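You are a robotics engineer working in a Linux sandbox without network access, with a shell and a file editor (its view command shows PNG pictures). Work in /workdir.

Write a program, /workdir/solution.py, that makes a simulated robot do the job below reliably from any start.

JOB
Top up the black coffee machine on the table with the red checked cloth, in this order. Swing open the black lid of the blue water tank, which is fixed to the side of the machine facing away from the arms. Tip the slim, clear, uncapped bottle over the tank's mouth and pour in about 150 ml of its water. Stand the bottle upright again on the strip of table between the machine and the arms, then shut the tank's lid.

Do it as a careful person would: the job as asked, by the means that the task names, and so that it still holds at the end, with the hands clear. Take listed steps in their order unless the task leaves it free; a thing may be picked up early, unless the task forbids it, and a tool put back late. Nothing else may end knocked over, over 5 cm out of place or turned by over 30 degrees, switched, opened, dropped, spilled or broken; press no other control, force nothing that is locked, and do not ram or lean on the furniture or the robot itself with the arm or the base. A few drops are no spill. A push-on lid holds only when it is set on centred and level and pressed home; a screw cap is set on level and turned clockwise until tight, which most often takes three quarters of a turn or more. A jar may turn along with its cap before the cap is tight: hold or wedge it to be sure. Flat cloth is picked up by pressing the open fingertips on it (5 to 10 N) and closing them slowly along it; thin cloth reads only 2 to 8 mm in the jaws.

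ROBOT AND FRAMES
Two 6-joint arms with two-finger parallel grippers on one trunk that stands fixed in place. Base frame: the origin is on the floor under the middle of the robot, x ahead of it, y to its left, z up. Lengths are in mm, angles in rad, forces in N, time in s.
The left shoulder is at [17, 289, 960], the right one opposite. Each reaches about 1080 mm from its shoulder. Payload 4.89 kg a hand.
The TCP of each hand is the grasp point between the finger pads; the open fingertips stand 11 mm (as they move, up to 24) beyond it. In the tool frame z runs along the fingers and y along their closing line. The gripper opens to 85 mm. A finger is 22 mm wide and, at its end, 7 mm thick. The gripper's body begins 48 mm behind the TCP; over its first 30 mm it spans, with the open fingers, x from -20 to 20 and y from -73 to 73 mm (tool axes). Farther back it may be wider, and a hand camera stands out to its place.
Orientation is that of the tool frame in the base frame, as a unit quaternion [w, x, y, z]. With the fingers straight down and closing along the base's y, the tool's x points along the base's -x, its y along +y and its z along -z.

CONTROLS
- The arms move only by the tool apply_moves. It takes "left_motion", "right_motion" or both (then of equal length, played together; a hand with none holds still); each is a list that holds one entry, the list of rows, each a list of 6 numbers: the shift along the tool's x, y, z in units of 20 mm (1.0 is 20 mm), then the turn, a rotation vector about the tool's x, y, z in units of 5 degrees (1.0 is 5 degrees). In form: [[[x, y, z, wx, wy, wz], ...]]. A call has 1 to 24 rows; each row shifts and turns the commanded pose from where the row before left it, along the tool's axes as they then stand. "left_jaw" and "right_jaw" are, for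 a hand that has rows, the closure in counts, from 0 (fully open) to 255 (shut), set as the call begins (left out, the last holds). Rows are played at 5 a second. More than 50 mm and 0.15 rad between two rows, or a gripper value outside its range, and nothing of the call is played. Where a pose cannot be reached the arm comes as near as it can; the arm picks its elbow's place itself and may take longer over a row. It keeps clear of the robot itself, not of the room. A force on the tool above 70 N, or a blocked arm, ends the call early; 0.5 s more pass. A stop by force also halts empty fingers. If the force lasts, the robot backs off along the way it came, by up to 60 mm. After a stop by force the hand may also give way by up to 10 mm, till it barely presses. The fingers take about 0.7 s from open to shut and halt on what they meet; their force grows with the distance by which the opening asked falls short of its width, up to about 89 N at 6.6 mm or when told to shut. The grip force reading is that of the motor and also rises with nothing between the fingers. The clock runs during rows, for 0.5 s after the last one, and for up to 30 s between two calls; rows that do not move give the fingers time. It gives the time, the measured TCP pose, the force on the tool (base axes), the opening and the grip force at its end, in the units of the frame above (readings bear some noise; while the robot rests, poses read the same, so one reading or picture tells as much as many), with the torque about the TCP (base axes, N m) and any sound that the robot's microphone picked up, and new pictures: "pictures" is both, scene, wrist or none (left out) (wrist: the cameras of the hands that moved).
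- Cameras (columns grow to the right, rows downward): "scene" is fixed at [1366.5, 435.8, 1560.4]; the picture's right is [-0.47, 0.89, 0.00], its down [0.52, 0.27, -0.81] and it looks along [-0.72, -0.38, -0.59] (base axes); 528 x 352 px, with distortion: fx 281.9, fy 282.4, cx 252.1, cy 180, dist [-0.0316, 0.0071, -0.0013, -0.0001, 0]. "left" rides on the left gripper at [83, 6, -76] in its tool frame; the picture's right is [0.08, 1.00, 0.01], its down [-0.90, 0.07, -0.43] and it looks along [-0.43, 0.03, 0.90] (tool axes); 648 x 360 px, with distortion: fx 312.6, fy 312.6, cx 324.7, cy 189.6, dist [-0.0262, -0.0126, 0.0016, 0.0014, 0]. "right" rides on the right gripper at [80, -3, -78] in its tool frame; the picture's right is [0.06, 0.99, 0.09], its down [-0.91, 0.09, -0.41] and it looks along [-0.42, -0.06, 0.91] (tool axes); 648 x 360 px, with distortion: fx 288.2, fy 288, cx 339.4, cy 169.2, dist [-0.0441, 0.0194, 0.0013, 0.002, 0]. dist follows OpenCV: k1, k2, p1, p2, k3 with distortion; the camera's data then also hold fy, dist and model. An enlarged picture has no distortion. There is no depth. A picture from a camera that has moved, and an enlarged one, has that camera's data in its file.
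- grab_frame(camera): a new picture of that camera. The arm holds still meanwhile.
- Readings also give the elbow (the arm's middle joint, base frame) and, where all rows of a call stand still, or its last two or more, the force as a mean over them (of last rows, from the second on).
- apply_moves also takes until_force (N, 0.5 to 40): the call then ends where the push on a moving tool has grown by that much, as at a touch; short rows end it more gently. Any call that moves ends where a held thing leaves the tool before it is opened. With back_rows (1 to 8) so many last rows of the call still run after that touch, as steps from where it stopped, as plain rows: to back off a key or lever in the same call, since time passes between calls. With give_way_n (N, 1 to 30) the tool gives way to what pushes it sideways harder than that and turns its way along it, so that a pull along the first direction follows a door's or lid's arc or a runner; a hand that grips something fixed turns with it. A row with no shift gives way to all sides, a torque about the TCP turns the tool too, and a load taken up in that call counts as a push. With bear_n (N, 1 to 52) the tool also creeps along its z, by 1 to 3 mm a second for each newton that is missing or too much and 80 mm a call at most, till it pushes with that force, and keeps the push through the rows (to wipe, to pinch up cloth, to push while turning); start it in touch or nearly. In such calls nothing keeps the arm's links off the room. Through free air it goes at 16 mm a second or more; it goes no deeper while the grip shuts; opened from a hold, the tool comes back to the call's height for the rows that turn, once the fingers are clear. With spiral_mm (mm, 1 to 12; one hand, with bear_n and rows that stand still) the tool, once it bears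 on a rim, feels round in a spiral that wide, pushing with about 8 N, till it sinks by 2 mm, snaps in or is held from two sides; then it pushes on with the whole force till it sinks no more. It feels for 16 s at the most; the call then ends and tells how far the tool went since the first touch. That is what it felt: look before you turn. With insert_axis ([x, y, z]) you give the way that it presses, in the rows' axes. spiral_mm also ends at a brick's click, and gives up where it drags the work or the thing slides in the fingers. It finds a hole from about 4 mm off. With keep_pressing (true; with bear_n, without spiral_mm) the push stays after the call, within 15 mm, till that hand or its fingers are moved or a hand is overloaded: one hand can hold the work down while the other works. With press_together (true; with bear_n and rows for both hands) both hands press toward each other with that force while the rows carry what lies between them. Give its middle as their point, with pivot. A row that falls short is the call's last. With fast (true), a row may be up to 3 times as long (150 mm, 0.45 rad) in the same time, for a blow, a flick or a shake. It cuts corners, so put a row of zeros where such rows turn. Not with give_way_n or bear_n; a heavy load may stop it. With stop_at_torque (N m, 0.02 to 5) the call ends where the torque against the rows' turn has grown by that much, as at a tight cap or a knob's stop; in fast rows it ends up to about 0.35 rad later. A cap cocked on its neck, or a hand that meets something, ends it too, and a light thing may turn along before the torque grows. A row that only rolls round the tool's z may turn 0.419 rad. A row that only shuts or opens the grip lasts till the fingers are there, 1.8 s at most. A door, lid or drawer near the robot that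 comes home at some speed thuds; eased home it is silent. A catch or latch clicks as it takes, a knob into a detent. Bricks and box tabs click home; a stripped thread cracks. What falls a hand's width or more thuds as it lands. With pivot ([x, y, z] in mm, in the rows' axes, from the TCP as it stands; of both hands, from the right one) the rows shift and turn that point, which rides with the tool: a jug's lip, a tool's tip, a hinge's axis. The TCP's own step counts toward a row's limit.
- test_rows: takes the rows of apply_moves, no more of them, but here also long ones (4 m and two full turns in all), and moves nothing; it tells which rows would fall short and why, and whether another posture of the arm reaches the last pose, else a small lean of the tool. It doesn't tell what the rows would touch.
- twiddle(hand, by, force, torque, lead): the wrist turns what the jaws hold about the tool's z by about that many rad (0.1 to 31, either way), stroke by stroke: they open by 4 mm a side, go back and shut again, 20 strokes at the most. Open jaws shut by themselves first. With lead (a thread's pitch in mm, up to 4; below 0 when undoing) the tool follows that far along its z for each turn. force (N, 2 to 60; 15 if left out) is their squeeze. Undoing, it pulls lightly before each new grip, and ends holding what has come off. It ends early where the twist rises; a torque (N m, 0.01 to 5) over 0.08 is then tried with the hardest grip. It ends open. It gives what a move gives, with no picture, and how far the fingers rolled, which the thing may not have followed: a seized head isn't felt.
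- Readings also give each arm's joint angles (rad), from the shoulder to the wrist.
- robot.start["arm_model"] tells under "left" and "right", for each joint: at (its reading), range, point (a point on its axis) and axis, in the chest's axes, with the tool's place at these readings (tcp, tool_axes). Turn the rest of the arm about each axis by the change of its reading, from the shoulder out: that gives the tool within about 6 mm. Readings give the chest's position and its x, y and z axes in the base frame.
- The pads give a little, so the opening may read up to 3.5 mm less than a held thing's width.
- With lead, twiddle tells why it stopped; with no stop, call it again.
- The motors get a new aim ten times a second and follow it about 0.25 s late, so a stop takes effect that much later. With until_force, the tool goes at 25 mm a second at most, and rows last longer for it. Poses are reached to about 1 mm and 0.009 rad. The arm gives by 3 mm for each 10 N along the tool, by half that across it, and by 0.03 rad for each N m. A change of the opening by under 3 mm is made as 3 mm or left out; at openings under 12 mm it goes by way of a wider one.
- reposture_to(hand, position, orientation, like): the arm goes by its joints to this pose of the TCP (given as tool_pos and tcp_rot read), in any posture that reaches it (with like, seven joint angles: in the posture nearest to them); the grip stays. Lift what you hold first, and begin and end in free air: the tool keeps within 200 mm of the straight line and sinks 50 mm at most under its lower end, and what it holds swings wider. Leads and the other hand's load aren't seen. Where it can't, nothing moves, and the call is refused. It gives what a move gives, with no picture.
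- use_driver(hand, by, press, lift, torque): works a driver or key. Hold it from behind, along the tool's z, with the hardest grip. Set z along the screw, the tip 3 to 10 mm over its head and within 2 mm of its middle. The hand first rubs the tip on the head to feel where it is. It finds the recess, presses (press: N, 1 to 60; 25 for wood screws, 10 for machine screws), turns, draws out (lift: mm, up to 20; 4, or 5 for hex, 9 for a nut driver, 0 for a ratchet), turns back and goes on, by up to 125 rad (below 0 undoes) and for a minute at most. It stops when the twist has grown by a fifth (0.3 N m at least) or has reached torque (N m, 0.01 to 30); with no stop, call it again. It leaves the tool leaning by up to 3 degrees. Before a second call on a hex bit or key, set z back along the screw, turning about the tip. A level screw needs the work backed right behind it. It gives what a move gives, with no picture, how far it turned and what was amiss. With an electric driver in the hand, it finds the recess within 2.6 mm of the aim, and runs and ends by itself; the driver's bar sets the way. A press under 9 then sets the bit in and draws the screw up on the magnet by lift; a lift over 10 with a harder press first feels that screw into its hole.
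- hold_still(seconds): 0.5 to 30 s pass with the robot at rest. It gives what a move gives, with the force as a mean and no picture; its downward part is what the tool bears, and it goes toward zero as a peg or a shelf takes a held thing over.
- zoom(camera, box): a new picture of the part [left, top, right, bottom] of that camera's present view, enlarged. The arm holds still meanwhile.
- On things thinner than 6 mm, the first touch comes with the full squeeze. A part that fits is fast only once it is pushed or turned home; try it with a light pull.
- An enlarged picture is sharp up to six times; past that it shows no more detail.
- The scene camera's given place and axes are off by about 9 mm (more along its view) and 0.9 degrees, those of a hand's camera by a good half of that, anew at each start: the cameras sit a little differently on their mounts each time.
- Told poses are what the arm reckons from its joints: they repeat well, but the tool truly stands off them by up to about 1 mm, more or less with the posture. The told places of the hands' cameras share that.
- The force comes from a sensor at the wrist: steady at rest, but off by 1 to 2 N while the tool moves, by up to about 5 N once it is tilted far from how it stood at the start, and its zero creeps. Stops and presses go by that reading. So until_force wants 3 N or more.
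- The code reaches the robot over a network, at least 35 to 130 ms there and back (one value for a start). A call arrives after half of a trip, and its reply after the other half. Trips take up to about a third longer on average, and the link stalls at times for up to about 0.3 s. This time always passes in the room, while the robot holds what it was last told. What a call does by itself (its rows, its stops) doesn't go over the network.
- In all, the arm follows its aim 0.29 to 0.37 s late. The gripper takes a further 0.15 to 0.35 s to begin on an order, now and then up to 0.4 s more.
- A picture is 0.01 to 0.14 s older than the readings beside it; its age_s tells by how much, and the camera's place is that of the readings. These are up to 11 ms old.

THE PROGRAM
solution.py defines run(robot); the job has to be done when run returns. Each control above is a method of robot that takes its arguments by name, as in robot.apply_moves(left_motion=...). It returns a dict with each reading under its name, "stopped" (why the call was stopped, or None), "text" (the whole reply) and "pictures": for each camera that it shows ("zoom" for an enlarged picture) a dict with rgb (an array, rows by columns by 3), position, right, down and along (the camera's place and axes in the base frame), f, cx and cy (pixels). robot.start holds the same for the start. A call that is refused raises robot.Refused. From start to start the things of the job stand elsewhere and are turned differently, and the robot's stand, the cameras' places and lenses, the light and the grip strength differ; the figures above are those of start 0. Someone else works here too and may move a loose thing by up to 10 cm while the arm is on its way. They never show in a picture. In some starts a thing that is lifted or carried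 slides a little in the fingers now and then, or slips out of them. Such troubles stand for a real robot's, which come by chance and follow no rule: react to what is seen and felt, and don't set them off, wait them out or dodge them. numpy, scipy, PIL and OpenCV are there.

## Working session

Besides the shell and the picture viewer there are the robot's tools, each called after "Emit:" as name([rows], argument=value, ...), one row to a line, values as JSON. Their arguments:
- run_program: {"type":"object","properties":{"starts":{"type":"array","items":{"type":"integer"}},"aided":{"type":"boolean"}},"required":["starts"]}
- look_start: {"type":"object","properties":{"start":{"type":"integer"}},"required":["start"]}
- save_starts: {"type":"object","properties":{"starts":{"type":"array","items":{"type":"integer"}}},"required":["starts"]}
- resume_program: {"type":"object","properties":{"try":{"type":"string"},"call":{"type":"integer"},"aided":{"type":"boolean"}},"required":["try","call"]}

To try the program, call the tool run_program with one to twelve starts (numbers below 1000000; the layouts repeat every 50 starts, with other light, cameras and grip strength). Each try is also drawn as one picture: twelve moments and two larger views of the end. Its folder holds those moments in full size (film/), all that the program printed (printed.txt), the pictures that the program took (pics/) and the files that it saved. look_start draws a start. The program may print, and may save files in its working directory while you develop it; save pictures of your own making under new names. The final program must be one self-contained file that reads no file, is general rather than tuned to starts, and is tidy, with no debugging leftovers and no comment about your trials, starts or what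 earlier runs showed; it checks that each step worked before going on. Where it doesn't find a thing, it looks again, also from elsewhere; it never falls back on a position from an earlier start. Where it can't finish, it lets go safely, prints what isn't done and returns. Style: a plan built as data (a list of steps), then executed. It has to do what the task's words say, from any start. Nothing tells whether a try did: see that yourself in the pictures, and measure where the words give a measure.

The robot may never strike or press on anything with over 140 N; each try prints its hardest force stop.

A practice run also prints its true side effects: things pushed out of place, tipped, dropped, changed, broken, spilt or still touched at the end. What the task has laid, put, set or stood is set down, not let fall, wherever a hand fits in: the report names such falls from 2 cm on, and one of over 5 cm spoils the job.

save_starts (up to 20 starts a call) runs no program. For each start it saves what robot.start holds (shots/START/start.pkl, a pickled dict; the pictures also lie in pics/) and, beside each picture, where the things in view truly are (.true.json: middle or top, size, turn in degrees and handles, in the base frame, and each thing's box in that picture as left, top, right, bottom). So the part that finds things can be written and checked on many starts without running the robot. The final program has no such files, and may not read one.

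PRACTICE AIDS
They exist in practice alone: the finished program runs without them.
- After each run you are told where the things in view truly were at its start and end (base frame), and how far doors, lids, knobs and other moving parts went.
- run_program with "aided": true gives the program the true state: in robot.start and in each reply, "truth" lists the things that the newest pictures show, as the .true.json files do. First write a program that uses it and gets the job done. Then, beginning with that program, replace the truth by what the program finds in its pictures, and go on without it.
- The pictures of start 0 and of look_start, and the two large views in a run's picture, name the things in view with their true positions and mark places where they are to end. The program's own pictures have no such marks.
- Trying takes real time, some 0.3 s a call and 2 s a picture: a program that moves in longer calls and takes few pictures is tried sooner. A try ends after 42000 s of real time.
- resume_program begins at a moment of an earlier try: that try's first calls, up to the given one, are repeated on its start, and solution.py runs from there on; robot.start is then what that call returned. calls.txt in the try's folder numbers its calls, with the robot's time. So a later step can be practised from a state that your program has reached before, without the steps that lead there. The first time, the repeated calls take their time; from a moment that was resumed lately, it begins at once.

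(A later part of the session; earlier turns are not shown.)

```bash
cd /workdir; cat src/p8*.py; cat dev/rec.py
```

```text
# ---------------------------------------------------------------- the job

GRIP_WIDTH, HIGHEST_GRIP = 68.0, 124.0
LATCH_FORCE = 60.0
BOTTLE_SEEN, BOTTLE_CONFIRMED = 0.26, 0.16
GLANCES = grid([0], [0], [0], [0.3, -0.1], [0], [-0.6, 0.6])


class Job:
    """The steps of the job, and what they have found out."""

    def __init__(self, robot):
        self.hands = Hands(robot)
        self.mounts = {camera: np.zeros(6) for camera in ("scene", *SIDES)}
        self.eyes = {hand: np.linalg.inv(self.hands.pose(hand)) @ self.look(hand).told for hand in SIDES}
        self.room = Room(machine=shift(5000, 0, 0))
        self.leg = self.grip = None
        self.measure, self.gauged_from = Measure(), []

    # ------------------------------------------------------------ getting about and looking

    def room_for(self, hand, later=()):
        """The room with the other arm in it, as it stands and at the joint angles that it takes later."""
        joints = np.vstack([self.hands.joints(OTHER[hand]), *later])
        return replace(self.room, other_arm=np.concatenate(arm_balls(OTHER[hand], joints, hand_balls(OPEN)), -2))

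    def go(self, hand, joints):
        here = solve_arm(hand, self.hands.pose(hand))
        if np.abs(joints - here).max() < 0.02:
            return
        if self.grip is not None and hand == self.leg.hand:
            way = self.room_for(hand).route(hand, here, joints, laden_balls(self.grip, (0, SAG)), self.grip)
            self.hands.swing(hand, way, pace=0.6)
        else:
            balls = hand_balls(min(self.hands.width(hand), OPEN))
            self.hands.swing(hand, self.room_for(hand).route(hand, here, joints, balls))

    def look(self, camera, at=None):
        """A new view; enlarged on the bottle's size if the subject that the camera faces is given."""
        if at is None:
            return View(camera, self.hands.look(camera), self.mounts)
        away = (self.room.machine @ at.middle - self.hands.pose(camera) @ self.eyes[camera])[:3, 3]
        return View(camera, self.hands.look_closer(camera, 270 / np.linalg.norm(away)), self.mounts)

    def face(self, hand, subject, before=(), near=None, later=()):
        """Bring a hand's camera to where it sees the subject."""
        near = self.hands.joints(hand) if near is None else near
        self.go(hand, choose_view(self.room_for(hand, later), hand, self.eyes[hand], subject, near, before))

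    def rest(self, hand):
        self.go(hand, choose_rest(self.room, hand))

    def stand_back(self):
        for hand in SIDES:
            self.rest(hand)

    # ------------------------------------------------------------ the table and the machine

    def look_around(self):
        """Find the machine roughly; returns the views that it took."""
        views = [self.look(camera) for camera in self.mounts]
        machine = spot_machine(views)
        for glance, hand in itertools.product(GLANCES, SIDES):
            if machine is None:
                joints = self.hands.joints(hand)
                self.go(hand, joints + glance)
                views.append(self.look(hand))
                self.go(hand, joints)
                machine = spot_machine(views)
        if machine is None:
            raise Failed("the checked cloth is not in view")
        self.room.machine, _ = fit_machine(views, machine)
        return views

    def survey(self):
        """Find the machine, the bottle and the bare parts of the table; learn how the cameras sit."""
        self.mounts.update({camera: np.zeros(6) for camera in self.mounts})
        first, views = self.look_around(), []
        points = floor_plan(MAP_MIDDLE, 270, 77).reshape(-1, 3)
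        table = Subject(MAP_MIDDLE, points[in_sight(points + Z, points)], (5 * DEG, 55 * DEG), (480, 750))
        for hand in SIDES:
            self.rest(OTHER[hand])
            for _ in range(4):
                self.face(hand, table, [view for view in first + views if view.camera == hand])
                views.append(self.look(hand))
            self.room.machine, miss = fit_machine(first + views, self.room.machine)
        again = spot_machine(first + views)
        if miss > 2.5 or again is None or np.linalg.norm(step_between(again, self.room.machine)[:2]) > 30:
            raise Failed("the views disagree on the machine's place")
        merits, spot = spot_bottle(self.room, views, MAP_MIDDLE[:2, 3], 250)
        if (merits > BOTTLE_SEEN).sum() < 2:
            raise Failed("the bottle is not in view")
        self.room.bottle, self.room.clutter = spot, map_clutter(first + views, self.room.machine, spot)

    # ------------------------------------------------------------ the lid

    def reach_lid(self, side, angle):
        """Set shut fingertips just below (side -1) or above (1) where the handle is at this angle."""
        stroke = max((choose_stroke(self.room, hand, side) for hand in SIDES), key=lambda stroke: stroke.merit)
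        if stroke.merit <= 0:
            raise Failed("no hand has room at the lid")
        self.rest(OTHER[stroke.hand])
        self.hands.set_jaw(stroke.hand, SHUT)
        touch = stroke.poses(self.room.machine, angle)[0]
        self.go(stroke.hand, solve_arm(stroke.hand, touch @ BACK_OFF))
        if self.hands.glide(stroke.hand, [touch], mm=5, until_force=6):
            self.hands.glide(stroke.hand, [touch @ BACK_OFF], mm=8)
            raise Failed("something is in the way at the lid")
        self.room.lid_angles = tuple(np.linspace(0, LID_OPEN, 5))
        return stroke

    def sweep(self, stroke, start, end, step, **options):
        """Push along the lid's arc; returns whether that was stopped, and the angle reached."""
        angles = np.linspace(start, end, int(np.ceil(abs(end - start) / step)) + 1)[1:]
        stopped = self.hands.glide(stroke.hand, stroke.poses(self.room.machine, angles), mm=10, **options)
        angles = np.arange(-15, 95, 0.25) * DEG
        away = (stroke.poses(self.room.machine, angles) - self.hands.pose(stroke.hand))[:, :3, 3]
        return stopped, angles[np.linalg.norm(away, axis=1).argmin()]

    def work_latch(self, stroke, angles):
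        """Push on bit by bit till the latch clicks or the push gets too hard; returns that and the angle reached."""
        rest = self.hands.force(stroke.hand)
        for start, end in zip(angles, angles[1:]):
            stopped, angle = self.sweep(stroke, start, end, 0.75 * DEG)
            heard = self.hands.reading["text"]
            push = np.linalg.norm(self.hands.force(stroke.hand) - rest)
            if "click" in heard + self.hands.reading["text"] and stroke.side > 0:
                return "clicked", angle
            if stopped or push > LATCH_FORCE:
                return "stuck", angle
        return "free", angle

    def leave_lid(self, stroke, angle):
        touch = stroke.poses(self.room.machine, angle + stroke.side * 4 * DEG)[0]
        self.hands.glide(stroke.hand, [touch, touch @ BACK_OFF], mm=8)

    def open_lid(self):
        """Lift the lid by its handle till it is felt to stand at its stop."""
        stroke = self.reach_lid(-1, -LID_LEAD)
        latch, angle = self.work_latch(stroke, np.linspace(-LID_LEAD, 12 * DEG, 11))
        stopped = latch == "stuck"
        for end, step, force in (70 * DEG, 2 * DEG, 15), (LID_OPEN + 8 * DEG, 0.75 * DEG, 6):
            if not stopped:
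                stopped, angle = self.sweep(stroke, angle, end, step, until_force=force)
        self.leave_lid(stroke, angle)
        if not stopped or abs(angle - LID_OPEN) > 6 * DEG:
            raise Failed("the lid did not come to its stop")
        self.room.lid_angles = (LID_OPEN,)
        self.rest(stroke.hand)
        self.hands.set_jaw(stroke.hand, OPEN)

    def shut_lid(self):
        """Swing the lid down by its handle and press till its latch clicks."""
        stroke = self.reach_lid(1, LID_OPEN + LID_LEAD)
        stopped, angle = self.sweep(stroke, LID_OPEN + LID_LEAD, 6 * DEG, 2 * DEG, until_force=15)
        latch = "clicked" if "click" in self.hands.reading["text"] else "stuck" if stopped else "free"
        if latch == "free":
            latch, angle = self.work_latch(stroke, np.arange(6, -17, -1) * DEG)
        self.leave_lid(stroke, max(angle, 0))
        if latch != "clicked":
            raise Failed("the lid did not click shut")
        self.room.lid_angles = (0.0,)

    # ------------------------------------------------------------ the bottle

    def stance(self, grip, spot):
        """The tool's pose with the bottle standing at this spot."""
        room = replace(self.room_for(self.leg.hand), bottle=None)
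        merits, spins, _ = choose_stances(room, self.leg.hand, grip, spot[None], 3 * DEG)
        if merits[0] <= 0:
            raise Failed(f"the {self.leg.hand} hand has no room at the bottle's place")
        return room.standing(spot) @ turn(2, spins[0]) @ grip

    def find_bottle(self, hand, near=None):
        """Look toward the bottle from one side after another till two views agree on where it stands."""
        self.rest(OTHER[hand])
        views = []
        for reach in 130, 130, 130, 130, 350, 350:
            subject = bottle_subject(shift(*self.room.bottle, TABLE_Z), (45 * DEG, 80 * DEG), (180 + reach, 360 + reach))
            self.face(hand, subject, views[-2:], near)
            views.append(self.look(hand))
            merits, spot = spot_bottle(self.room, views[-2:], self.room.bottle, reach)
            if merits[-1] > BOTTLE_SEEN:
                self.room.bottle = spot
                if len(views) > 1 and merits[0] > BOTTLE_SEEN:
                    return
        raise Failed("the bottle is not seen standing on the table")

    def sees_bottle(self, hand):
        """Whether the bottle stands where the hand expects it; its place is put right across the line of sight."""
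        view = self.look(hand)
        merits, spot = spot_bottle(self.room, [view], self.room.bottle, 130)
        elsewhere = np.linalg.norm(spot - self.room.bottle) > 15
        if elsewhere and merits[0] > BOTTLE_SEEN:
            self.room.bottle = spot
        if elsewhere or merits[0] < BOTTLE_CONFIRMED:
            return False
        across = (np.linalg.inv(self.room.machine) @ self.hands.pose(hand))[:2, 1]
        self.room.bottle = self.room.bottle + 0.7 * across * (across @ (spot - self.room.bottle))
        return True

    def holds_bottle(self):
        return GRIP_WIDTH + 3.5 < self.hands.width(self.leg.hand) < OPEN - 3

    def let_go(self, stance):
        """Open the hand that works on the bottle and draw it straight back."""
        hand = self.leg.hand
        self.hands.set_jaw(hand, OPEN)
        if self.hands.width(hand) < OPEN - 3:
            raise Failed(f"the {hand} hand did not open")
        self.grip = None
        if self.hands.glide(hand, [stance @ STAND_OFF], mm=8):
            raise Failed(f"the {hand} hand cannot draw back from the bottle")

    def pick_up(self):
        """Close in on the bottle with an eye on it, grip it and lift it."""
        hands, hand, grip = self.hands, self.leg.hand, self.leg.grip
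        planned = self.room.bottle
        self.rest(OTHER[hand])
        self.find_bottle(hand, solve_arm(hand, self.stance(grip, planned)))
        if np.linalg.norm(self.room.bottle - planned) > 15:
            raise Failed("the bottle has been moved")
        pose = self.stance(grip, self.room.bottle)
        self.go(hand, solve_arm(hand, pose @ STAND_OFF))
        for back in 50, 0:
            if not self.sees_bottle(hand):
                self.let_go(pose)
                raise Failed("the bottle has been moved")
            pose[:3, 3] = carry(self.room.standing(self.room.bottle), grip[:3, 3])
            if hands.glide(hand, pose @ shift(0, 0, [-back - 40, -back]), mm=5, until_force=8):
                self.let_go(pose)
                raise Failed("something is in the way at the bottle")
        hands.set_jaw(hand, GRIP_WIDTH)
        if self.holds_bottle():
            hands.glide(hand, [LIFT @ pose], mm=5)
        if not self.holds_bottle():
            self.let_go(pose)
            raise Failed("the bottle did not stay in the hand")
        self.grip, self.room.bottle = grip, None

    def lower(self, spot):
        """Lower the bottle onto a spot; returns whether it met the table about where it should."""
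        hands, hand = self.hands, self.leg.hand
        pose = self.stance(self.grip, spot)
        self.go(hand, solve_arm(hand, LIFT @ pose))
        stopped = hands.glide(hand, [LIFT @ pose, shift(0, 0, -SAG) @ pose], mm=2, until_force=6)
        height = hands.pose(hand)[2, 3] - pose[2, 3]
        if not self.holds_bottle() or "force" in (stopped or "") and height < SAG:
            return True
        hands.glide(hand, [LIFT @ pose], mm=5)
        self.grip = shift(0, 0, min(height, 0.7 * SAG)) @ self.grip
        return False

    def put_down(self):
        """Stand the bottle on the table, trying another spot where something is in the way, and let go."""
        hand = self.leg.hand
        self.rest(OTHER[hand])
        room = self.room_for(hand)
        for _ in range(3):
            spot = choose_spot(room, hand, self.grip, self.leg.spot)
            if self.lower(spot):
                break
            room.block(spot)
        else:
            raise Failed("the bottle did not meet the table at the expected height")
        self.room.bottle = spot
        self.let_go(self.hands.aim[hand])
        if not self.sees_bottle(hand):
            self.find_bottle(hand)

    def take_bottle(self):
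        """Get the bottle into the hand that is to pour."""
        if self.grip is not None:
            self.put_down()
        for self.leg in choose_legs(self.room, with_pour=True):
            self.pick_up()
            if self.leg.tipping is not None:
                return
            self.put_down()

    def stand_bottle(self):
        """Leave the bottle standing on the strip."""
        if self.grip is not None:
            self.put_down()
        else:
            self.find_bottle(self.leg.hand)
        if not on_strip(self.room.bottle):
            for self.leg in choose_legs(self.room, with_pour=False):
                self.pick_up()
                self.put_down()
        if not on_strip(self.room.bottle):
            raise Failed("the bottle stands beside the strip")

    # ------------------------------------------------------------ the water

    def tip(self, tilts):
        """Lead the bottle over the tank through these tilts, one row for each where they lie close."""
        poses = self.room.machine @ tipped(self.leg.tipping, tilts) @ self.grip
        stopped = self.hands.glide(self.leg.hand, poses)
        if stopped or not self.holds_bottle():
            raise Failed(f"the bottle could not be tipped: {stopped or 'it has left the hand'}")

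    def tip_to(self, end):
        start = np.arccos(self.hands.aim[self.leg.hand][2, :3] @ self.grip[2, :3])
        self.tip(np.linspace(start, end, int(abs(end - start) / (3 * DEG)) + 2))

    def present(self):
        """Hold the bottle aslant over the tank and turn the other hand's camera on it; returns what that faces."""
        hand = self.leg.hand
        merit, tipping = choose_tipping(self.room, hand, self.grip, self.hands.joints(hand), [self.leg.tipping])
        if merit <= 0 or self.grip[2, 3] > HIGHEST_GRIP:
            self.put_down()
            raise Failed("the bottle sits badly in the hand")
        self.leg.tipping = tipping
        joints = solve_arm(hand, self.room.machine @ tipped(tipping, TILTS) @ self.grip)
        self.rest(OTHER[hand])
        self.go(hand, joints[0])
        subject = bottle_subject(tipped(tipping, GAUGE_TILTS.mean())[0], (62 * DEG, 105 * DEG), (340, 720), 0.7)
        self.face(OTHER[hand], subject, self.gauged_from, later=joints)
        return subject

    def gauge(self, subject):
        """See with both hands' cameras, at several tilts, how the bottle sits and how much water it holds."""
        hand, sightings = self.leg.hand, []
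        for tilt in GAUGE_TILTS:
            self.tip_to(tilt)
            sightings += [(view, self.hands.pose(hand)) for view in (self.look(hand), self.look(OTHER[hand], subject))]
        self.gauged_from = [sightings[-1][0]]
        merit, grip, poses = see_grip(self.room, hand, sightings, self.grip)
        if merit < BOTTLE_CONFIRMED:
            raise Failed("the bottle does not show in the hand")
        self.grip = grip
        matches = [water_match(view, pose) for (view, _), pose in zip(sightings, poses)]
        self.measure.read(*np.reshape(matches, (len(GAUGE_TILTS), 2, -1)).mean(0))

    def splash(self):
        """Tip the bottle for a moment, if it has room for that as it now sits."""
        path = self.room.machine @ tipped(self.leg.tipping[None], TILTS) @ self.grip
        _, _, gap = self.room_for(self.leg.hand).rate(self.leg.hand, path, laden_balls(self.grip))
        if gap <= 0 or self.grip[2, 3] > HIGHEST_GRIP:
            raise Failed("the bottle has slid in the hand")
        course = self.measure.next_splash()
        self.tip_to(course[0])
        self.tip(course[1:])

    def pour(self):
        """Pour splash by splash, gauging the water in between, till the amount is in the tank."""
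        if self.grip is None or self.leg.tipping is None:
            self.take_bottle()
        subject = self.present()
        try:
            for _ in range(8):
                self.gauge(subject)
                if self.measure.poured > AMOUNT - NEAR_ENOUGH:
                    print(f"Poured {self.measure.poured:.0f} ml.")
                    return
                self.splash()
            raise Failed(f"only {self.measure.poured:.0f} ml have run out")
        finally:
            if self.holds_bottle():
                self.tip_to(CARRY_TILT)

    # ------------------------------------------------------------ after a mishap

    def recover(self):
        """Take stock after a failed attempt: a bottle that has left the hand is sought below it."""
        if self.grip is not None and not self.holds_bottle():
            bottle = np.linalg.inv(self.room.machine) @ self.hands.pose(self.leg.hand) @ np.linalg.inv(self.grip)
            self.grip, self.room.bottle = None, bottle[:2, 3]
            self.hands.set_jaw(self.leg.hand, OPEN)

    def give_up(self):
        if self.grip is not None:
            self.put_down()
        self.stand_back()


# ---------------------------------------------------------------- the plan

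@dataclass
class Step:
    """One step of the job; unless it is vital, the steps after it are done even if it fails."""
    name: str
    action: object
    attempts: int = 3
    vital: bool = True


PLAN = [
    Step("find the machine and the bottle", Job.survey),
    Step("open the tank's lid", Job.open_lid),
    Step("pick up the bottle", Job.take_bottle, attempts=6),
    Step(f"pour {AMOUNT:.0f} ml into the tank", Job.pour, attempts=10, vital=False),
    Step("stand the bottle on the strip", Job.stand_bottle, attempts=5),
    Step("shut the tank's lid", Job.shut_lid),
    Step("move the hands clear", Job.stand_back),
]
GIVE_UP = Step("let go and move the hands clear", Job.give_up)


def carry_out(step, job, robot):
    """Try a step till it works or its attempts are used up; returns whether it worked."""
    for _ in range(step.attempts):
        try:
            job.recover()
            step.action(job)
            return True
        except (Failed, robot.Refused) as trouble:
            print(f"Could not {step.name}: {trouble}.")
    return False


def run(robot):
    job, undone = Job(robot), []
    for k, step in enumerate(PLAN):
        if not carry_out(step, job, robot):
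            undone.append(step)
            if step.vital:
                undone += PLAN[k + 1:-1]
                if not carry_out(GIVE_UP, job, robot):
                    undone.append(GIVE_UP)
                break
    print("Not done: " + "; ".join(step.name for step in undone) + "." if undone else "The job is done.")


import pickle,sys,time
np.set_printoptions(suppress=True,linewidth=200,precision=2)
def _log(*a,**k):
    with open('log.txt','a') as f:print(*a,file=f,**k)
class Spy:
    def __init__(s,robot):
        s.robot=robot;s.start=robot.start;s.truth={t['name']:t for t in robot.start.get('truth',[])};s.fresh=[]
    def __getattr__(s,k):
        f=getattr(s.robot,k)
        if k not in('grab_frame','zoom','apply_moves'):return f
        def g(**kw):
            r=f(**kw)
            if k=='apply_moves':
                if r['stopped']:_log('   stop',r['t'],r['stopped'])
                for l in r['text'].split('\n'):
                    if 'thud' in l or 'click' in l:_log('   heard',r['t'],l)
            else:s.truth.update({t['name']:t for t in r.get('truth',[])});s.fresh=[t['name'] for t in r.get('truth',[])]
            return r
        return g
JOB=[]
def _truth():
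    r=JOB[0].hands.robot;return r.truth.get('soda bottle')
def _look(s,camera,at=None,old=Job.look):
    JOB[:]=[s];pic=[];h=s.hands;a,b=Hands.look,Hands.look_closer;s.n=getattr(s,'n',0)
    h.look=lambda *x:pic.append(a(h,*x)) or pic[-1];h.look_closer=lambda *x:pic.append(b(h,*x)) or pic[-1]
    v=old(s,camera,at);f=sys._getframe(1)
    while f.f_code.co_name[0]=='<':f=f.f_back
    tag=f.f_code.co_name
    if tag!='__init__':
        pickle.dump(dict(tag=tag,zoom=at is not None,camera=camera,picture=pic[0],truth=dict(h.robot.truth),fresh=h.robot.fresh,reading={k:v for k,v in h.reading.items() if k not in('pictures','truth')},grip=s.grip,hand=s.leg and s.leg.hand,grip0=s.leg and s.leg.grip,bottle=s.room.bottle),open(f'{s.n:03d}_{tag}_{camera}.pkl','wb'));s.n+=1
    return v
Job.look=_look
def _spot(room,views,around,reach,old=spot_bottle):
    me,sp=old(room,views,around,reach);b=_truth();t=carry(np.linalg.inv(room.machine),b['centre'])[:2] if b else around
    _log(JOB[0].n-1,sys._getframe(1).f_code.co_name,me,sp,'err',sp-t,'MOVED %s'%(t-around) if np.linalg.norm(t-around)>8 and reach!=250 else '');return me,sp
spot_bottle=_spot
def _grip(room,hand,S,grip,old=see_grip):
    me,g,P=old(room,hand,S,grip);b=_truth();g0=JOB[0].leg.grip
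    def err(g):
        B=S[-1][1]@np.linalg.inv(g);return np.r_[carry(np.linalg.inv(B),b['centre'])-[0,0,97.5],b['tilt']-np.arccos(min(1,B[2,2]))/DEG] if b else None
    _log(JOB[0].n-1,'grip %.2f'%me,'slide',step_between(g0,g)/[1,1,1,DEG,DEG,DEG],'err',err(g),'first',err(g0),JOB[0].hands.width(hand));return me,g,P
see_grip=_grip
def _read(s,a,b,old=Measure.read):
    m=ndimage.gaussian_filter1d([a,b],5);_log('WATER',VOLUMES[m.argmax(1)],m.max(1),end=' ')
    try:old(s,a,b)
    finally:_log('left',s.left,'poured',s.poured,'tilt %.1f extra %.1f'%(s.tilt/DEG,s.extra_tilt/DEG))
Measure.read=_read
def _fit(views,machine,old=fit_machine):
    m,w=old(views,machine);T=JOB[0].hands.robot.truth
    _log('fit',len(views),'%.2f'%w,carry(np.linalg.inv(m),T['water tank lid']['pivot']) if 'water tank lid' in T else m[:3,3]);return m,w
fit_machine=_fit
def _legs(room,with_pour,old=choose_legs):
    L=old(room,with_pour)
    for l in L:_log('leg',l.hand,l.grip[2],l.spot,l.tipping)
    return L
choose_legs=_legs
def _jaw(s,hand,width,old=Hands.set_jaw):
    j=JOB[0]
    if j.leg is not None and width==GRIP_WIDTH:_log('empty',s.force(hand,1))
    if j.grip is not None and width==OPEN:_log('resting',s.force(hand,1))
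    old(s,hand,width)
    if j.leg is not None and width!=SHUT:_log('jaw',s.width(hand),s.reading[hand+'_gripper_force'],s.force(hand,1))
Hands.set_jaw=_jaw
def _pick(s,old=Job.pick_up):
    old(s);_log('lifted',s.hands.force(s.leg.hand,1))
Job.pick_up=_pick
def _carry(step,job,robot,old=carry_out):
    t=time.time();ok=old(step,job,robot);_log('--',step.name,ok,round(time.time()-t),job.hands.reading['t'],flush=True)
    if step is PLAN[0]:pickle.dump((job.room.machine,job.mounts),open('cal.pk','wb'))
    pickle.dump({k:(v.__dict__ if hasattr(v,'__dict__') else v) for k,v in job.__dict__.items() if k not in('hands','gauged_from')},open(f'state_{step.action.__name__}.pk','wb'))
    return ok
carry_out=_carry
def run(robot,old=run):
    old(Spy(robot))
```

```bash
cd /workdir; rm -rf src_bak3; cp -r src src_bak3; cat src/p*.py dev/rec.py > solution.py; python -c "import solution" && echo ok; ls runs | tail -15; df -h . | tail -1
```

```text
ok
017_start118
017_start125
018_start114
019_start201
019_start202
019_start204
019_start207
019_start213
019_start216
019_start217
019_start219
019_start220
019_start225
019_start228
019_start229
/dev/vda        252G  3.7G   78G   5% /
```

Emit:
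run_program(starts=[301,313,325,319,220,328,314,303,309,322,326,311], aided=true)

```text
start 301: the program ran to its end; ended at 546 s after 369 calls; force stops 0; side effects: none; picture: runs/020_start301/film.png
truly, at the start (base frame, mm): water tank lid middle [784.0, 11.0, 1083.0], turned to 14.6 degrees (shut 0.0, open 80.0); soda bottle middle [690.0, 454.0, 825.0], turned 23.0 degrees; coffee machine water tank middle [781.0, 15.0, 931.0], turned 129.0 degrees; coffee table top [579.0, 327.0, 728.0], turned 39.0 degrees; wooden stirrer middle [608.0, 178.0, 1161.0], turned -141.0 degrees; sugar sachet middle [612.0, 184.0, 1156.0], turned -138.0 degrees; sugar sachet middle [604.0, 177.0, 1144.0], turned -140.0 degrees; sugar sachet middle [610.0, 182.0, 1150.0], turned -142.0 degrees; wooden stirrer middle [616.0, 169.0, 1161.0], turned -141.0 degrees; sugar sachet middle [607.0, 179.0, 1138.0], turned -138.0 degrees; sugar sachet middle [609.0, 181.0, 1133.0], turned -138.0 degrees; sugar sachet middle [602.0, 176.0, 1127.0], turned -141.0 degrees; sugar sachet middle [598.0, 172.0, 1121.0], turned -141.0 degrees; wooden stirrer middle [623.0, 159.0, 1161.0], turned -141.0 degrees; sugar sachet middle [610.0, 182.0, 1115.0], turned -143.0 degrees; sugar sachet middle [603.0, 176.0, 1103.0], turned -144.0 degrees
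truly, at the end (base frame, mm): water tank lid middle [784.0, 11.0, 1068.0], turned to -0.0 degrees (shut 0.0, open 80.0); soda bottle middle [652.0, 384.0, 825.0], turned -140.0 degrees; coffee machine water tank middle [781.0, 15.0, 931.0], turned 129.0 degrees; sugar sachet middle [612.0, 184.0, 1156.0], turned -138.0 degrees; wooden stirrer middle [608.0, 178.0, 1161.0], turned -141.0 degrees; wooden stirrer middle [616.0, 169.0, 1161.0], turned -141.0 degrees
truly, parts that move: water tank lid turns from 0 (shut) to 80 (open) degrees: 14.6 at the start, -0 to 80 on the way, -0 at the end; coffee machine power switch turns from 0 (shut) to 90 (open) degrees: 90 at the start, 90 to 90 on the way, 90 at the end; small coffee button slides from 0 (shut) to 4 (open) mm: -0 at the start, -0 to -0 on the way, -0 at the end; hot water button slides from 0 (shut) to 4 (open) mm: -0 at the start, -0 to -0 on the way, -0 at the end; large coffee button slides from 0 (shut) to 4 (open) mm: -0 at the start, -0 to -0 on the way, -0 at the end; capsule flap turns from 0 (shut) to 85 (open) degrees: -0 at the start, -0 to -0 on the way, -0 at the end; used capsule drawer slides from 0 (shut) to 100 (open) mm: 0 at the start, 0 to 0 on the way, 0 at the end
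Poured 154 ml.
The job is done.

start 313: the program ran to its end; ended at 548 s after 378 calls; force stops 0; side effects: none; picture: runs/020_start313/film.png
truly, at the start (base frame, mm): water tank lid middle [801.0, -169.0, 1054.0], turned to -0.0 degrees (shut 0.0, open 80.0); soda bottle middle [795.0, 285.0, 811.0], turned 88.0 degrees; coffee machine water tank middle [798.0, -164.0, 916.0], turned 120.0 degrees; coffee table top [644.0, 174.0, 713.0], turned 30.0 degrees; wooden stirrer middle [652.0, 23.0, 1146.0], turned -150.0 degrees; sugar sachet middle [657.0, 28.0, 1142.0], turned -147.0 degrees; sugar sachet middle [647.0, 22.0, 1130.0], turned -148.0 degrees; sugar sachet middle [654.0, 26.0, 1136.0], turned -151.0 degrees; wooden stirrer middle [658.0, 12.0, 1146.0], turned -150.0 degrees; sugar sachet middle [650.0, 24.0, 1124.0], turned -146.0 degrees; sugar sachet middle [646.0, 21.0, 1112.0], turned -149.0 degrees; sugar sachet middle [641.0, 18.0, 1106.0], turned -150.0 degrees; sugar sachet middle [652.0, 25.0, 1118.0], turned -146.0 degrees; wooden stirrer middle [664.0, 2.0, 1146.0], turned -150.0 degrees; sugar sachet middle [664.0, -14.0, 1142.0], turned -153.0 degrees; wooden stirrer middle [670.0, -9.0, 1146.0], turned -150.0 degrees
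truly, at the end (base frame, mm): water tank lid middle [801.0, -169.0, 1054.0], turned to 0.0 degrees (shut 0.0, open 80.0); soda bottle middle [719.0, 222.0, 811.0], turned -39.0 degrees; coffee machine water tank middle [798.0, -164.0, 916.0], turned 120.0 degrees; coffee table top [644.0, 174.0, 713.0], turned 30.0 degrees
truly, parts that move: water tank lid turns from 0 (shut) to 80 (open) degrees: -0 at the start, -0 to 80 on the way, 0 at the end; coffee machine power switch turns from 0 (shut) to 90 (open) degrees: 90 at the start, 90 to 90 on the way, 90 at the end; small coffee button slides from 0 (shut) to 4 (open) mm: -0 at the start, -0 to -0 on the way, -0 at the end; large coffee button slides from 0 (shut) to 4 (open) mm: -0 at the start, -0 to -0 on the way, -0 at the end; hot water button slides from 0 (shut) to 4 (open) mm: -0 at the start, -0 to -0 on the way, -0 at the end; capsule flap turns from 0 (shut) to 85 (open) degrees: -0 at the start, -0 to -0 on the way, -0 at the end; used capsule drawer slides from 0 (shut) to 100 (open) mm: 0 at the start, 0 to 0 on the way, 0 at the end
Could not pour 150 ml into the tank: the water in the bottle does not show clearly.
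Poured 161 ml.
The job is done.

start 325: the program ran to its end; ended at 705 s after 431 calls; force stops 0; side effects: none; picture: runs/020_start325/film.png
truly, at the start (base frame, mm): water tank lid middle [657.0, -130.0, 1072.0], turned to 12.3 degrees (shut 0.0, open 80.0); soda bottle middle [586.0, 256.0, 816.0], turned 39.0 degrees; coffee machine water tank middle [654.0, -126.0, 922.0], turned 131.0 degrees; coffee table top [437.0, 176.0, 719.0], turned 41.0 degrees; wooden stirrer middle [473.0, 29.0, 1152.0], turned -138.0 degrees; sugar sachet middle [477.0, 35.0, 1148.0], turned -135.0 degrees; wooden stirrer middle [481.0, 20.0, 1152.0], turned -138.0 degrees; sugar sachet middle [475.0, 33.0, 1142.0], turned -139.0 degrees; sugar sachet middle [469.0, 27.0, 1136.0], turned -137.0 degrees; wooden stirrer middle [489.0, 11.0, 1152.0], turned -139.0 degrees; sugar sachet middle [472.0, 30.0, 1130.0], turned -135.0 degrees; wooden stirrer middle [497.0, 2.0, 1152.0], turned -138.0 degrees; sugar sachet middle [474.0, 32.0, 1124.0], turned -135.0 degrees; sugar sachet middle [492.0, -5.0, 1148.0], turned -142.0 degrees; sugar sachet middle [468.0, 26.0, 1118.0], turned -138.0 degrees; sugar sachet middle [504.0, 5.0, 1142.0], turned -142.0 degrees
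truly, at the end (base frame, mm): water tank lid middle [657.0, -130.0, 1059.0], turned to -0.0 degrees (shut 0.0, open 80.0); soda bottle middle [523.0, 251.0, 816.0], turned -172.0 degrees; coffee machine water tank middle [654.0, -126.0, 922.0], turned 131.0 degrees; coffee table top [437.0, 176.0, 719.0], turned 41.0 degrees
truly, parts that move: water tank lid turns from 0 (shut) to 80 (open) degrees: 12.3 at the start, -0 to 80 on the way, -0 at the end; small coffee button slides from 0 (shut) to 4 (open) mm: -0 at the start, -0 to -0 on the way, -0 at the end; capsule flap turns from 0 (shut) to 85 (open) degrees: -0 at the start, -0 to -0 on the way, -0 at the end; large coffee button slides from 0 (shut) to 4 (open) mm: -0 at the start, -0 to -0 on the way, -0 at the end; hot water button slides from 0 (shut) to 4 (open) mm: -0 at the start, -0 to -0 on the way, -0 at the end; coffee machine power switch turns from 0 (shut) to 90 (open) degrees: 90 at the start, 88.6 to 90 on the way, 89.3 at the end; used capsule drawer slides from 0 (shut) to 100 (open) mm: 0 at the start, 0 to 0 on the way, 0 at the end
Poured 148 ml.
The job is done.

start 319: the program ran to its end; ended at 420 s after 280 calls; force stops 0; side effects: none; picture: runs/020_start319/film.png
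truly, at the start (base frame, mm): water tank lid middle [840.0, 88.0, 1066.0], turned to 14.5 degrees (shut 0.0, open 80.0); soda bottle middle [405.0, 31.0, 808.0], turned -23.0 degrees; coffee machine water tank middle [836.0, 85.0, 914.0], turned -138.0 degrees; coffee table top [538.0, -137.0, 710.0], turned 132.0 degrees; paper cup middle [625.0, -10.0, 1122.0], turned 95.0 degrees; sugar sachet middle [678.0, -94.0, 1139.0], turned -44.0 degrees; wooden stirrer middle [685.0, -98.0, 1143.0], turned -47.0 degrees; sugar sachet middle [680.0, -96.0, 1133.0], turned -49.0 degrees; sugar sachet middle [686.0, -103.0, 1127.0], turned -46.0 degrees; sugar sachet middle [683.0, -100.0, 1121.0], turned -44.0 degrees; sugar sachet middle [682.0, -98.0, 1115.0], turned -44.0 degrees; wooden stirrer middle [693.0, -90.0, 1143.0], turned -48.0 degrees; paper cup middle [703.0, 60.0, 1225.0], turned 95.0 degrees; sugar sachet middle [687.0, -104.0, 1109.0], turned -47.0 degrees; small coffee button middle [585.0, 4.0, 1021.0], slid to -0.0 (shut 0.0, open 4.0); sugar sachet middle [680.0, -97.0, 1098.0], turned -50.0 degrees
truly, at the end (base frame, mm): water tank lid middle [840.0, 88.0, 1051.0], turned to 0.0 degrees (shut 0.0, open 80.0); soda bottle middle [460.0, -51.0, 808.0], turned 13.0 degrees; coffee machine water tank middle [836.0, 85.0, 914.0], turned -138.0 degrees; coffee table top [538.0, -137.0, 710.0], turned 132.0 degrees
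truly, parts that move: water tank lid turns from 0 (shut) to 80 (open) degrees: 14.5 at the start, 0 to 80 on the way, 0 at the end; small coffee button slides from 0 (shut) to 4 (open) mm: -0 at the start, -0 to -0 on the way, -0 at the end; capsule flap turns from 0 (shut) to 85 (open) degrees: -0 at the start, -0 to -0 on the way, -0 at the end; large coffee button slides from 0 (shut) to 4 (open) mm: -0 at the start, -0 to -0 on the way, -0 at the end; hot water button slides from 0 (shut) to 4 (open) mm: -0 at the start, -0 to -0 on the way, -0 at the end; coffee machine power switch turns from 0 (shut) to 90 (open) degrees: 90 at the start, 90 to 90 on the way, 90 at the end; used capsule drawer slides from 0 (shut) to 100 (open) mm: 0 at the start, 0 to 0 on the way, 0 at the end
Poured 146 ml.
The job is done.

start 220: the program ran to its end; ended at 462 s after 333 calls; force stops 0; side effects: none; picture: runs/020_start220/film.png
truly, at the start (base frame, mm): water tank lid middle [871.0, 126.0, 1069.0], turned to 12.1 degrees (shut 0.0, open 80.0); soda bottle middle [708.0, -198.0, 813.0], turned -85.0 degrees; coffee machine water tank middle [871.0, 121.0, 919.0], turned -93.0 degrees; coffee table top [813.0, -246.0, 716.0], turned 177.0 degrees; capsule flap middle [704.0, -15.0, 1025.0], turned to -0.0 degrees (shut 0.0, open 85.0)
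truly, at the end (base frame, mm): water tank lid middle [871.0, 126.0, 1057.0], turned to 0.0 degrees (shut 0.0, open 80.0); soda bottle middle [693.0, -241.0, 813.0], turned -103.0 degrees; coffee machine water tank middle [871.0, 121.0, 919.0], turned -93.0 degrees; coffee table top [813.0, -246.0, 716.0], turned 177.0 degrees
truly, parts that move: water tank lid turns from 0 (shut) to 80 (open) degrees: 12.1 at the start, 0 to 80 on the way, 0 at the end; capsule flap turns from 0 (shut) to 85 (open) degrees: -0 at the start, -0 to -0 on the way, -0 at the end; small coffee button slides from 0 (shut) to 4 (open) mm: -0 at the start, -0 to -0 on the way, -0 at the end; large coffee button slides from 0 (shut) to 4 (open) mm: -0 at the start, -0 to -0 on the way, -0 at the end; hot water button slides from 0 (shut) to 4 (open) mm: -0 at the start, -0 to -0 on the way, -0 at the end; coffee machine power switch turns from 0 (shut) to 90 (open) degrees: 90 at the start, 90 to 90 on the way, 90 at the end; used capsule drawer slides from 0 (shut) to 100 (open) mm: 0 at the start, 0 to 0 on the way, 0 at the end
Could not pour 150 ml into the tank: the water in the bottle does not show clearly.
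Poured 154 ml.
The job is done.

start 328: the program ran to its end; ended at 521 s after 384 calls; force stops 0; side effects: none; picture: runs/020_start328/film.png
truly, at the start (base frame, mm): water tank lid middle [925.0, 184.0, 1068.0], turned to -0.0 degrees (shut 0.0, open 80.0); soda bottle middle [725.0, -146.0, 825.0], turned -32.0 degrees; coffee machine water tank middle [924.0, 179.0, 930.0], turned -95.0 degrees; coffee table top [854.0, -186.0, 727.0], turned 175.0 degrees
truly, at the end (base frame, mm): water tank lid middle [925.0, 184.0, 1068.0], turned to -0.0 degrees (shut 0.0, open 80.0); soda bottle middle [713.0, -174.0, 825.0], turned -38.0 degrees; coffee machine water tank middle [924.0, 179.0, 930.0], turned -95.0 degrees; coffee table top [854.0, -186.0, 727.0], turned 175.0 degrees
truly, parts that move: water tank lid turns from 0 (shut) to 80 (open) degrees: -0 at the start, -0 to 80 on the way, -0 at the end; capsule flap turns from 0 (shut) to 85 (open) degrees: -0 at the start, -0 to -0 on the way, -0 at the end; small coffee button slides from 0 (shut) to 4 (open) mm: -0 at the start, -0 to -0 on the way, -0 at the end; large coffee button slides from 0 (shut) to 4 (open) mm: -0 at the start, -0 to -0 on the way, -0 at the end; hot water button slides from 0 (shut) to 4 (open) mm: -0 at the start, -0 to -0 on the way, -0 at the end; coffee machine power switch turns from 0 (shut) to 90 (open) degrees: 90 at the start, 90 to 90 on the way, 90 at the end; used capsule drawer slides from 0 (shut) to 100 (open) mm: 0 at the start, 0 to 0 on the way, 0 at the end
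Could not pour 150 ml into the tank: the water in the bottle does not show clearly.
Could not pour 150 ml into the tank: the water in the bottle does not show clearly.
Poured 161 ml.
The job is done.

start 314: the program ran to its end; ended at 435 s after 305 calls; force stops 0; side effects: none; picture: runs/020_start314/film.png
truly, at the start (base frame, mm): water tank lid middle [941.0, 234.0, 1070.0], turned to 6.4 degrees (shut 0.0, open 80.0); soda bottle middle [676.0, -158.0, 821.0], turned 165.0 degrees; coffee machine water tank middle [941.0, 229.0, 926.0], turned -93.0 degrees; coffee table top [884.0, -139.0, 723.0], turned 177.0 degrees
truly, at the end (base frame, mm): water tank lid middle [941.0, 234.0, 1064.0], turned to -0.0 degrees (shut 0.0, open 80.0); soda bottle middle [688.0, -127.0, 821.0], turned 172.0 degrees; coffee machine water tank middle [941.0, 229.0, 926.0], turned -93.0 degrees; coffee table top [884.0, -139.0, 723.0], turned 177.0 degrees
truly, parts that move: water tank lid turns from 0 (shut) to 80 (open) degrees: 6.4 at the start, -0 to 80 on the way, -0 at the end; capsule flap turns from 0 (shut) to 85 (open) degrees: -0 at the start, -0 to -0 on the way, -0 at the end; small coffee button slides from 0 (shut) to 4 (open) mm: -0 at the start, -0 to -0 on the way, -0 at the end; large coffee button slides from 0 (shut) to 4 (open) mm: -0 at the start, -0 to -0 on the way, -0 at the end; hot water button slides from 0 (shut) to 4 (open) mm: -0 at the start, -0 to -0 on the way, -0 at the end; coffee machine power switch turns from 0 (shut) to 90 (open) degrees: 90 at the start, 90 to 90 on the way, 90 at the end; used capsule drawer slides from 0 (shut) to 100 (open) mm: 0 at the start, 0 to 0 on the way, 0 at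 the end
Poured 150 ml.
The job is done.

start 303: the program ran to its end; ended at 457 s after 307 calls; force stops 0; side effects: none; picture: runs/020_start303/film.png
truly, at the start (base frame, mm): water tank lid middle [623.0, 219.0, 1069.0], turned to -0.0 degrees (shut 0.0, open 80.0); soda bottle middle [662.0, -176.0, 826.0], turned -142.0 degrees; coffee machine water tank middle [626.0, 215.0, 931.0], turned -53.0 degrees; coffee table top [822.0, -101.0, 728.0], turned -143.0 degrees; paper cup middle [639.0, 80.0, 1243.0], turned -180.0 degrees; paper cup middle [639.0, 80.0, 1208.0], turned -180.0 degrees; paper cup middle [639.0, 80.0, 1174.0], turned -180.0 degrees; paper cup middle [639.0, 80.0, 1139.0], turned -180.0 degrees; capsule flap middle [588.0, 3.0, 1038.0], turned to -0.0 degrees (shut 0.0, open 85.0); paper cup middle [697.0, 131.0, 1243.0], turned -180.0 degrees; paper cup middle [709.0, -7.0, 1139.0], turned 178.0 degrees; paper cup middle [697.0, 131.0, 1208.0], turned -180.0 degrees; paper cup middle [697.0, 131.0, 1174.0], turned -180.0 degrees; small coffee button middle [685.0, -42.0, 1039.0], slid to -0.0 (shut 0.0, open 4.0); paper cup middle [697.0, 131.0, 1139.0], turned -180.0 degrees; large coffee button middle [685.0, -42.0, 999.0], slid to -0.0 (shut 0.0, open 4.0)
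truly, at the end (base frame, mm): water tank lid middle [623.0, 219.0, 1069.0], turned to -0.0 degrees (shut 0.0, open 80.0); soda bottle middle [671.0, -221.0, 826.0], turned -145.0 degrees; coffee machine water tank middle [626.0, 215.0, 931.0], turned -53.0 degrees; coffee table top [822.0, -101.0, 728.0], turned -143.0 degrees
truly, parts that move: water tank lid turns from 0 (shut) to 80 (open) degrees: -0 at the start, -0 to 80 on the way, -0 at the end; capsule flap turns from 0 (shut) to 85 (open) degrees: -0 at the start, -0 to -0 on the way, -0 at the end; small coffee button slides from 0 (shut) to 4 (open) mm: -0 at the start, -0 to -0 on the way, -0 at the end; large coffee button slides from 0 (shut) to 4 (open) mm: -0 at the start, -0 to -0 on the way, -0 at the end; hot water button slides from 0 (shut) to 4 (open) mm: -0 at the start, -0 to -0 on the way, -0 at the end; coffee machine power switch turns from 0 (shut) to 90 (open) degrees: 90 at the start, 90 to 90 on the way, 90 at the end; used capsule drawer slides from 0 (shut) to 100 (open) mm: 0 at the start, 0 to 0 on the way, 0 at the end
Poured 153 ml.
The job is done.

start 309: the program ran to its end; ended at 456 s after 298 calls; force stops 0; side effects: none; picture: runs/020_start309/film.png
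truly, at the start (base frame, mm): water tank lid middle [680.0, 196.0, 1079.0], turned to 12.0 degrees (shut 0.0, open 80.0); soda bottle middle [717.0, -143.0, 823.0], turned -26.0 degrees; coffee machine water tank middle [682.0, 191.0, 929.0], turned -58.0 degrees; coffee table top [849.0, -141.0, 726.0], turned -148.0 degrees; paper cup middle [683.0, 56.0, 1241.0], turned 175.0 degrees; paper cup middle [683.0, 56.0, 1206.0], turned 175.0 degrees; paper cup middle [683.0, 56.0, 1172.0], turned 175.0 degrees; paper cup middle [683.0, 56.0, 1137.0], turned 175.0 degrees; capsule flap middle [626.0, -16.0, 1035.0], turned to -0.0 degrees (shut 0.0, open 85.0); paper cup middle [746.0, 101.0, 1241.0], turned 175.0 degrees; paper cup middle [746.0, 101.0, 1206.0], turned 175.0 degrees; paper cup middle [746.0, 101.0, 1172.0], turned 175.0 degrees; paper cup middle [739.0, -33.0, 1137.0], turned 175.0 degrees; paper cup middle [746.0, 101.0, 1137.0], turned 175.0 degrees
truly, at the end (base frame, mm): water tank lid middle [680.0, 196.0, 1067.0], turned to 0.0 degrees (shut 0.0, open 80.0); soda bottle middle [731.0, -217.0, 823.0], turned -39.0 degrees; coffee machine water tank middle [682.0, 191.0, 929.0], turned -58.0 degrees; coffee table top [849.0, -141.0, 726.0], turned -148.0 degrees
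truly, parts that move: water tank lid turns from 0 (shut) to 80 (open) degrees: 12 at the start, 0 to 80 on the way, 0 at the end; capsule flap turns from 0 (shut) to 85 (open) degrees: -0 at the start, -0 to -0 on the way, -0 at the end; small coffee button slides from 0 (shut) to 4 (open) mm: -0 at the start, -0 to -0 on the way, -0 at the end; large coffee button slides from 0 (shut) to 4 (open) mm: -0 at the start, -0 to -0 on the way, -0 at the end; hot water button slides from 0 (shut) to 4 (open) mm: -0 at the start, -0 to -0 on the way, -0 at the end; coffee machine power switch turns from 0 (shut) to 90 (open) degrees: 90 at the start, 90 to 90 on the way, 90 at the end; used capsule drawer slides from 0 (shut) to 100 (open) mm: 0 at the start, 0 to 0 on the way, 0 at the end
Poured 153 ml.
The job is done.

start 322: the program ran to its end; ended at 423 s after 291 calls; force stops 0; side effects: none; picture: runs/020_start322/film.png
truly, at the start (base frame, mm): water tank lid middle [690.0, -161.0, 1070.0], turned to 15.3 degrees (shut 0.0, open 80.0); soda bottle middle [421.0, 109.0, 811.0], turned -107.0 degrees; coffee machine water tank middle [685.0, -160.0, 917.0], turned 167.0 degrees; coffee table top [333.0, -39.0, 714.0], turned 77.0 degrees; wooden stirrer middle [448.0, -138.0, 1147.0], turned -103.0 degrees; wooden stirrer middle [460.0, -141.0, 1147.0], turned -103.0 degrees; wooden stirrer middle [472.0, -143.0, 1147.0], turned -103.0 degrees; sugar sachet middle [483.0, -155.0, 1142.0], turned -106.0 degrees; wooden stirrer middle [483.0, -146.0, 1147.0], turned -103.0 degrees; sugar sachet middle [448.0, -131.0, 1142.0], turned -100.0 degrees; sugar sachet middle [445.0, -142.0, 1130.0], turned -101.0 degrees; sugar sachet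 middle [447.0, -134.0, 1136.0], turned -104.0 degrees; sugar sachet middle [446.0, -138.0, 1124.0], turned -100.0 degrees; sugar sachet middle [487.0, -140.0, 1136.0], turned -107.0 degrees; sugar sachet middle [447.0, -135.0, 1118.0], turned -100.0 degrees; sugar sachet middle [445.0, -143.0, 1113.0], turned -103.0 degrees
truly, at the end (base frame, mm): water tank lid middle [690.0, -161.0, 1054.0], turned to 0.0 degrees (shut 0.0, open 80.0); soda bottle middle [350.0, 53.0, 811.0], turned -115.0 degrees; coffee machine water tank middle [685.0, -160.0, 917.0], turned 167.0 degrees; coffee table top [333.0, -39.0, 714.0], turned 77.0 degrees; sugar sachet middle [483.0, -155.0, 1142.0], turned -106.0 degrees; wooden stirrer middle [483.0, -146.0, 1147.0], turned -103.0 degrees; wooden stirrer middle [472.0, -143.0, 1147.0], turned -103.0 degrees; wooden stirrer middle [460.0, -141.0, 1147.0], turned -103.0 degrees; wooden stirrer middle [448.0, -138.0, 1147.0], turned -103.0 degrees; sugar sachet middle [448.0, -131.0, 1142.0], turned -100.0 degrees; paper cup middle [576.0, -139.0, 1228.0], turned 40.0 degrees; sugar sachet middle [487.0, -140.0, 1136.0], turned -107.0 degrees; sugar sachet middle [487.0, -141.0, 1124.0], turned -101.0 degrees; paper cup middle [576.0, -139.0, 1194.0], turned 40.0 degrees; sugar sachet middle [488.0, -137.0, 1118.0], turned -104.0 degrees; clear food tub middle [466.0, -142.0, 1105.0], turned -103.0 degrees
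truly, parts that move: water tank lid turns from 0 (shut) to 80 (open) degrees: 15.3 at the start, 0 to 80 on the way, 0 at the end; small coffee button slides from 0 (shut) to 4 (open) mm: -0 at the start, -0 to -0 on the way, -0 at the end; capsule flap turns from 0 (shut) to 85 (open) degrees: -0 at the start, -0 to -0 on the way, -0 at the end; large coffee button slides from 0 (shut) to 4 (open) mm: -0 at the start, -0 to -0 on the way, -0 at the end; hot water button slides from 0 (shut) to 4 (open) mm: -0 at the start, -0 to -0 on the way, -0 at the end; used capsule drawer slides from 0 (shut) to 100 (open) mm: 0 at the start, 0 to 0 on the way, 0 at the end; coffee machine power switch turns from 0 (shut) to 90 (open) degrees: 90 at the start, 90 to 90 on the way, 90 at the end
Poured 147 ml.
The job is done.

start 326: the program ran to its end; ended at 415 s after 288 calls; force stops 0; side effects: none; picture: runs/020_start326/film.png
truly, at the start (base frame, mm): water tank lid middle [689.0, -18.0, 1076.0], turned to 7.5 degrees (shut 0.0, open 80.0); soda bottle middle [397.0, 205.0, 826.0], turned 12.0 degrees; coffee machine water tank middle [684.0, -18.0, 931.0], turned 173.0 degrees; coffee table top [321.0, 66.0, 728.0], turned 83.0 degrees; paper cup middle [475.0, 82.0, 1139.0], turned 46.0 degrees; sugar sachet middle [437.0, -14.0, 1157.0], turned -101.0 degrees; paper cup middle [579.0, 68.0, 1243.0], turned 46.0 degrees; wooden stirrer middle [437.0, -21.0, 1161.0], turned -104.0 degrees; sugar sachet middle [437.0, -17.0, 1151.0], turned -106.0 degrees; wooden stirrer middle [449.0, -24.0, 1161.0], turned -105.0 degrees; wooden stirrer middle [461.0, -27.0, 1161.0], turned -105.0 degrees; sugar sachet middle [434.0, -25.0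, 1145.0], turned -103.0 degrees; paper cup middle [579.0, 68.0, 1208.0], turned 46.0 degrees; sugar sachet middle [435.0, -21.0, 1139.0], turned -101.0 degrees; sugar sachet middle [436.0, -19.0, 1133.0], turned -101.0 degrees; wooden stirrer middle [472.0, -30.0, 1161.0], turned -105.0 degrees
truly, at the end (base frame, mm): water tank lid middle [689.0, -18.0, 1069.0], turned to -0.0 degrees (shut 0.0, open 80.0); soda bottle middle [334.0, 208.0, 826.0], turned -12.0 degrees; coffee machine water tank middle [684.0, -18.0, 931.0], turned 173.0 degrees; coffee table top [321.0, 66.0, 728.0], turned 83.0 degrees
truly, parts that move: water tank lid turns from 0 (shut) to 80 (open) degrees: 7.5 at the start, -0 to 80 on the way, -0 at the end; small coffee button slides from 0 (shut) to 4 (open) mm: -0 at the start, -0 to -0 on the way, -0 at the end; capsule flap turns from 0 (shut) to 85 (open) degrees: -0 at the start, -0 to -0 on the way, -0 at the end; large coffee button slides from 0 (shut) to 4 (open) mm: -0 at the start, -0 to -0 on the way, -0 at the end; hot water button slides from 0 (shut) to 4 (open) mm: -0 at the start, -0 to -0 on the way, -0 at the end; coffee machine power switch turns from 0 (shut) to 90 (open) degrees: 90 at the start, 90 to 90 on the way, 90 at the end; used capsule drawer slides from 0 (shut) to 100 (open) mm: 0 at the start, 0 to 0 on the way, 0 at the end
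Poured 148 ml.
The job is done.

start 311: the program ran to its end; ended at 390 s after 283 calls; force stops 0; side effects: none; picture: runs/020_start311/film.png
truly, at the start (base frame, mm): water tank lid middle [768.0, -76.0, 1068.0], turned to 8.3 degrees (shut 0.0, open 80.0); soda bottle middle [440.0, 131.0, 817.0], turned 124.0 degrees; coffee machine water tank middle [763.0, -76.0, 922.0], turned 175.0 degrees; coffee table top [398.0, -4.0, 719.0], turned 85.0 degrees; wooden stirrer middle [526.0, -87.0, 1152.0], turned -95.0 degrees; sugar sachet middle [524.0, -80.0, 1148.0], turned -92.0 degrees; sugar sachet middle [524.0, -82.0, 1142.0], turned -96.0 degrees; sugar sachet middle [523.0, -91.0, 1136.0], turned -94.0 degrees; wooden stirrer middle [538.0, -88.0, 1152.0], turned -95.0 degrees; sugar sachet middle [524.0, -87.0, 1130.0], turned -92.0 degrees; sugar sachet middle [524.0, -84.0, 1124.0], turned -92.0 degrees; wooden stirrer middle [550.0, -89.0, 1152.0], turned -95.0 degrees; sugar sachet middle [523.0, -92.0, 1118.0], turned -95.0 degrees; sugar sachet middle [523.0, -98.0, 1112.0], turned -95.0 degrees; wooden stirrer middle [561.0, -90.0, 1152.0], turned -95.0 degrees; sugar sachet middle [563.0, -98.0, 1148.0], turned -98.0 degrees
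truly, at the end (base frame, mm): water tank lid middle [768.0, -76.0, 1060.0], turned to 0.0 degrees (shut 0.0, open 80.0); soda bottle middle [409.0, 136.0, 817.0], turned 124.0 degrees; coffee machine water tank middle [763.0, -76.0, 922.0], turned 175.0 degrees; coffee table top [398.0, -4.0, 719.0], turned 85.0 degrees
truly, parts that move: water tank lid turns from 0 (shut) to 80 (open) degrees: 8.3 at the start, 0 to 80 on the way, 0 at the end; capsule flap turns from 0 (shut) to 85 (open) degrees: -0 at the start, -0 to -0 on the way, -0 at the end; small coffee button slides from 0 (shut) to 4 (open) mm: -0 at the start, -0 to -0 on the way, -0 at the end; large coffee button slides from 0 (shut) to 4 (open) mm: -0 at the start, -0 to -0 on the way, -0 at the end; hot water button slides from 0 (shut) to 4 (open) mm: -0 at the start, -0 to -0 on the way, -0 at the end; used capsule drawer slides from 0 (shut) to 100 (open) mm: 0 at the start, 0 to 0 on the way, 0 at the end; coffee machine power switch turns from 0 (shut) to 90 (open) degrees: 90 at the start, 90 to 90 on the way, 90 at the end
Poured 156 ml.
The job is done.
```

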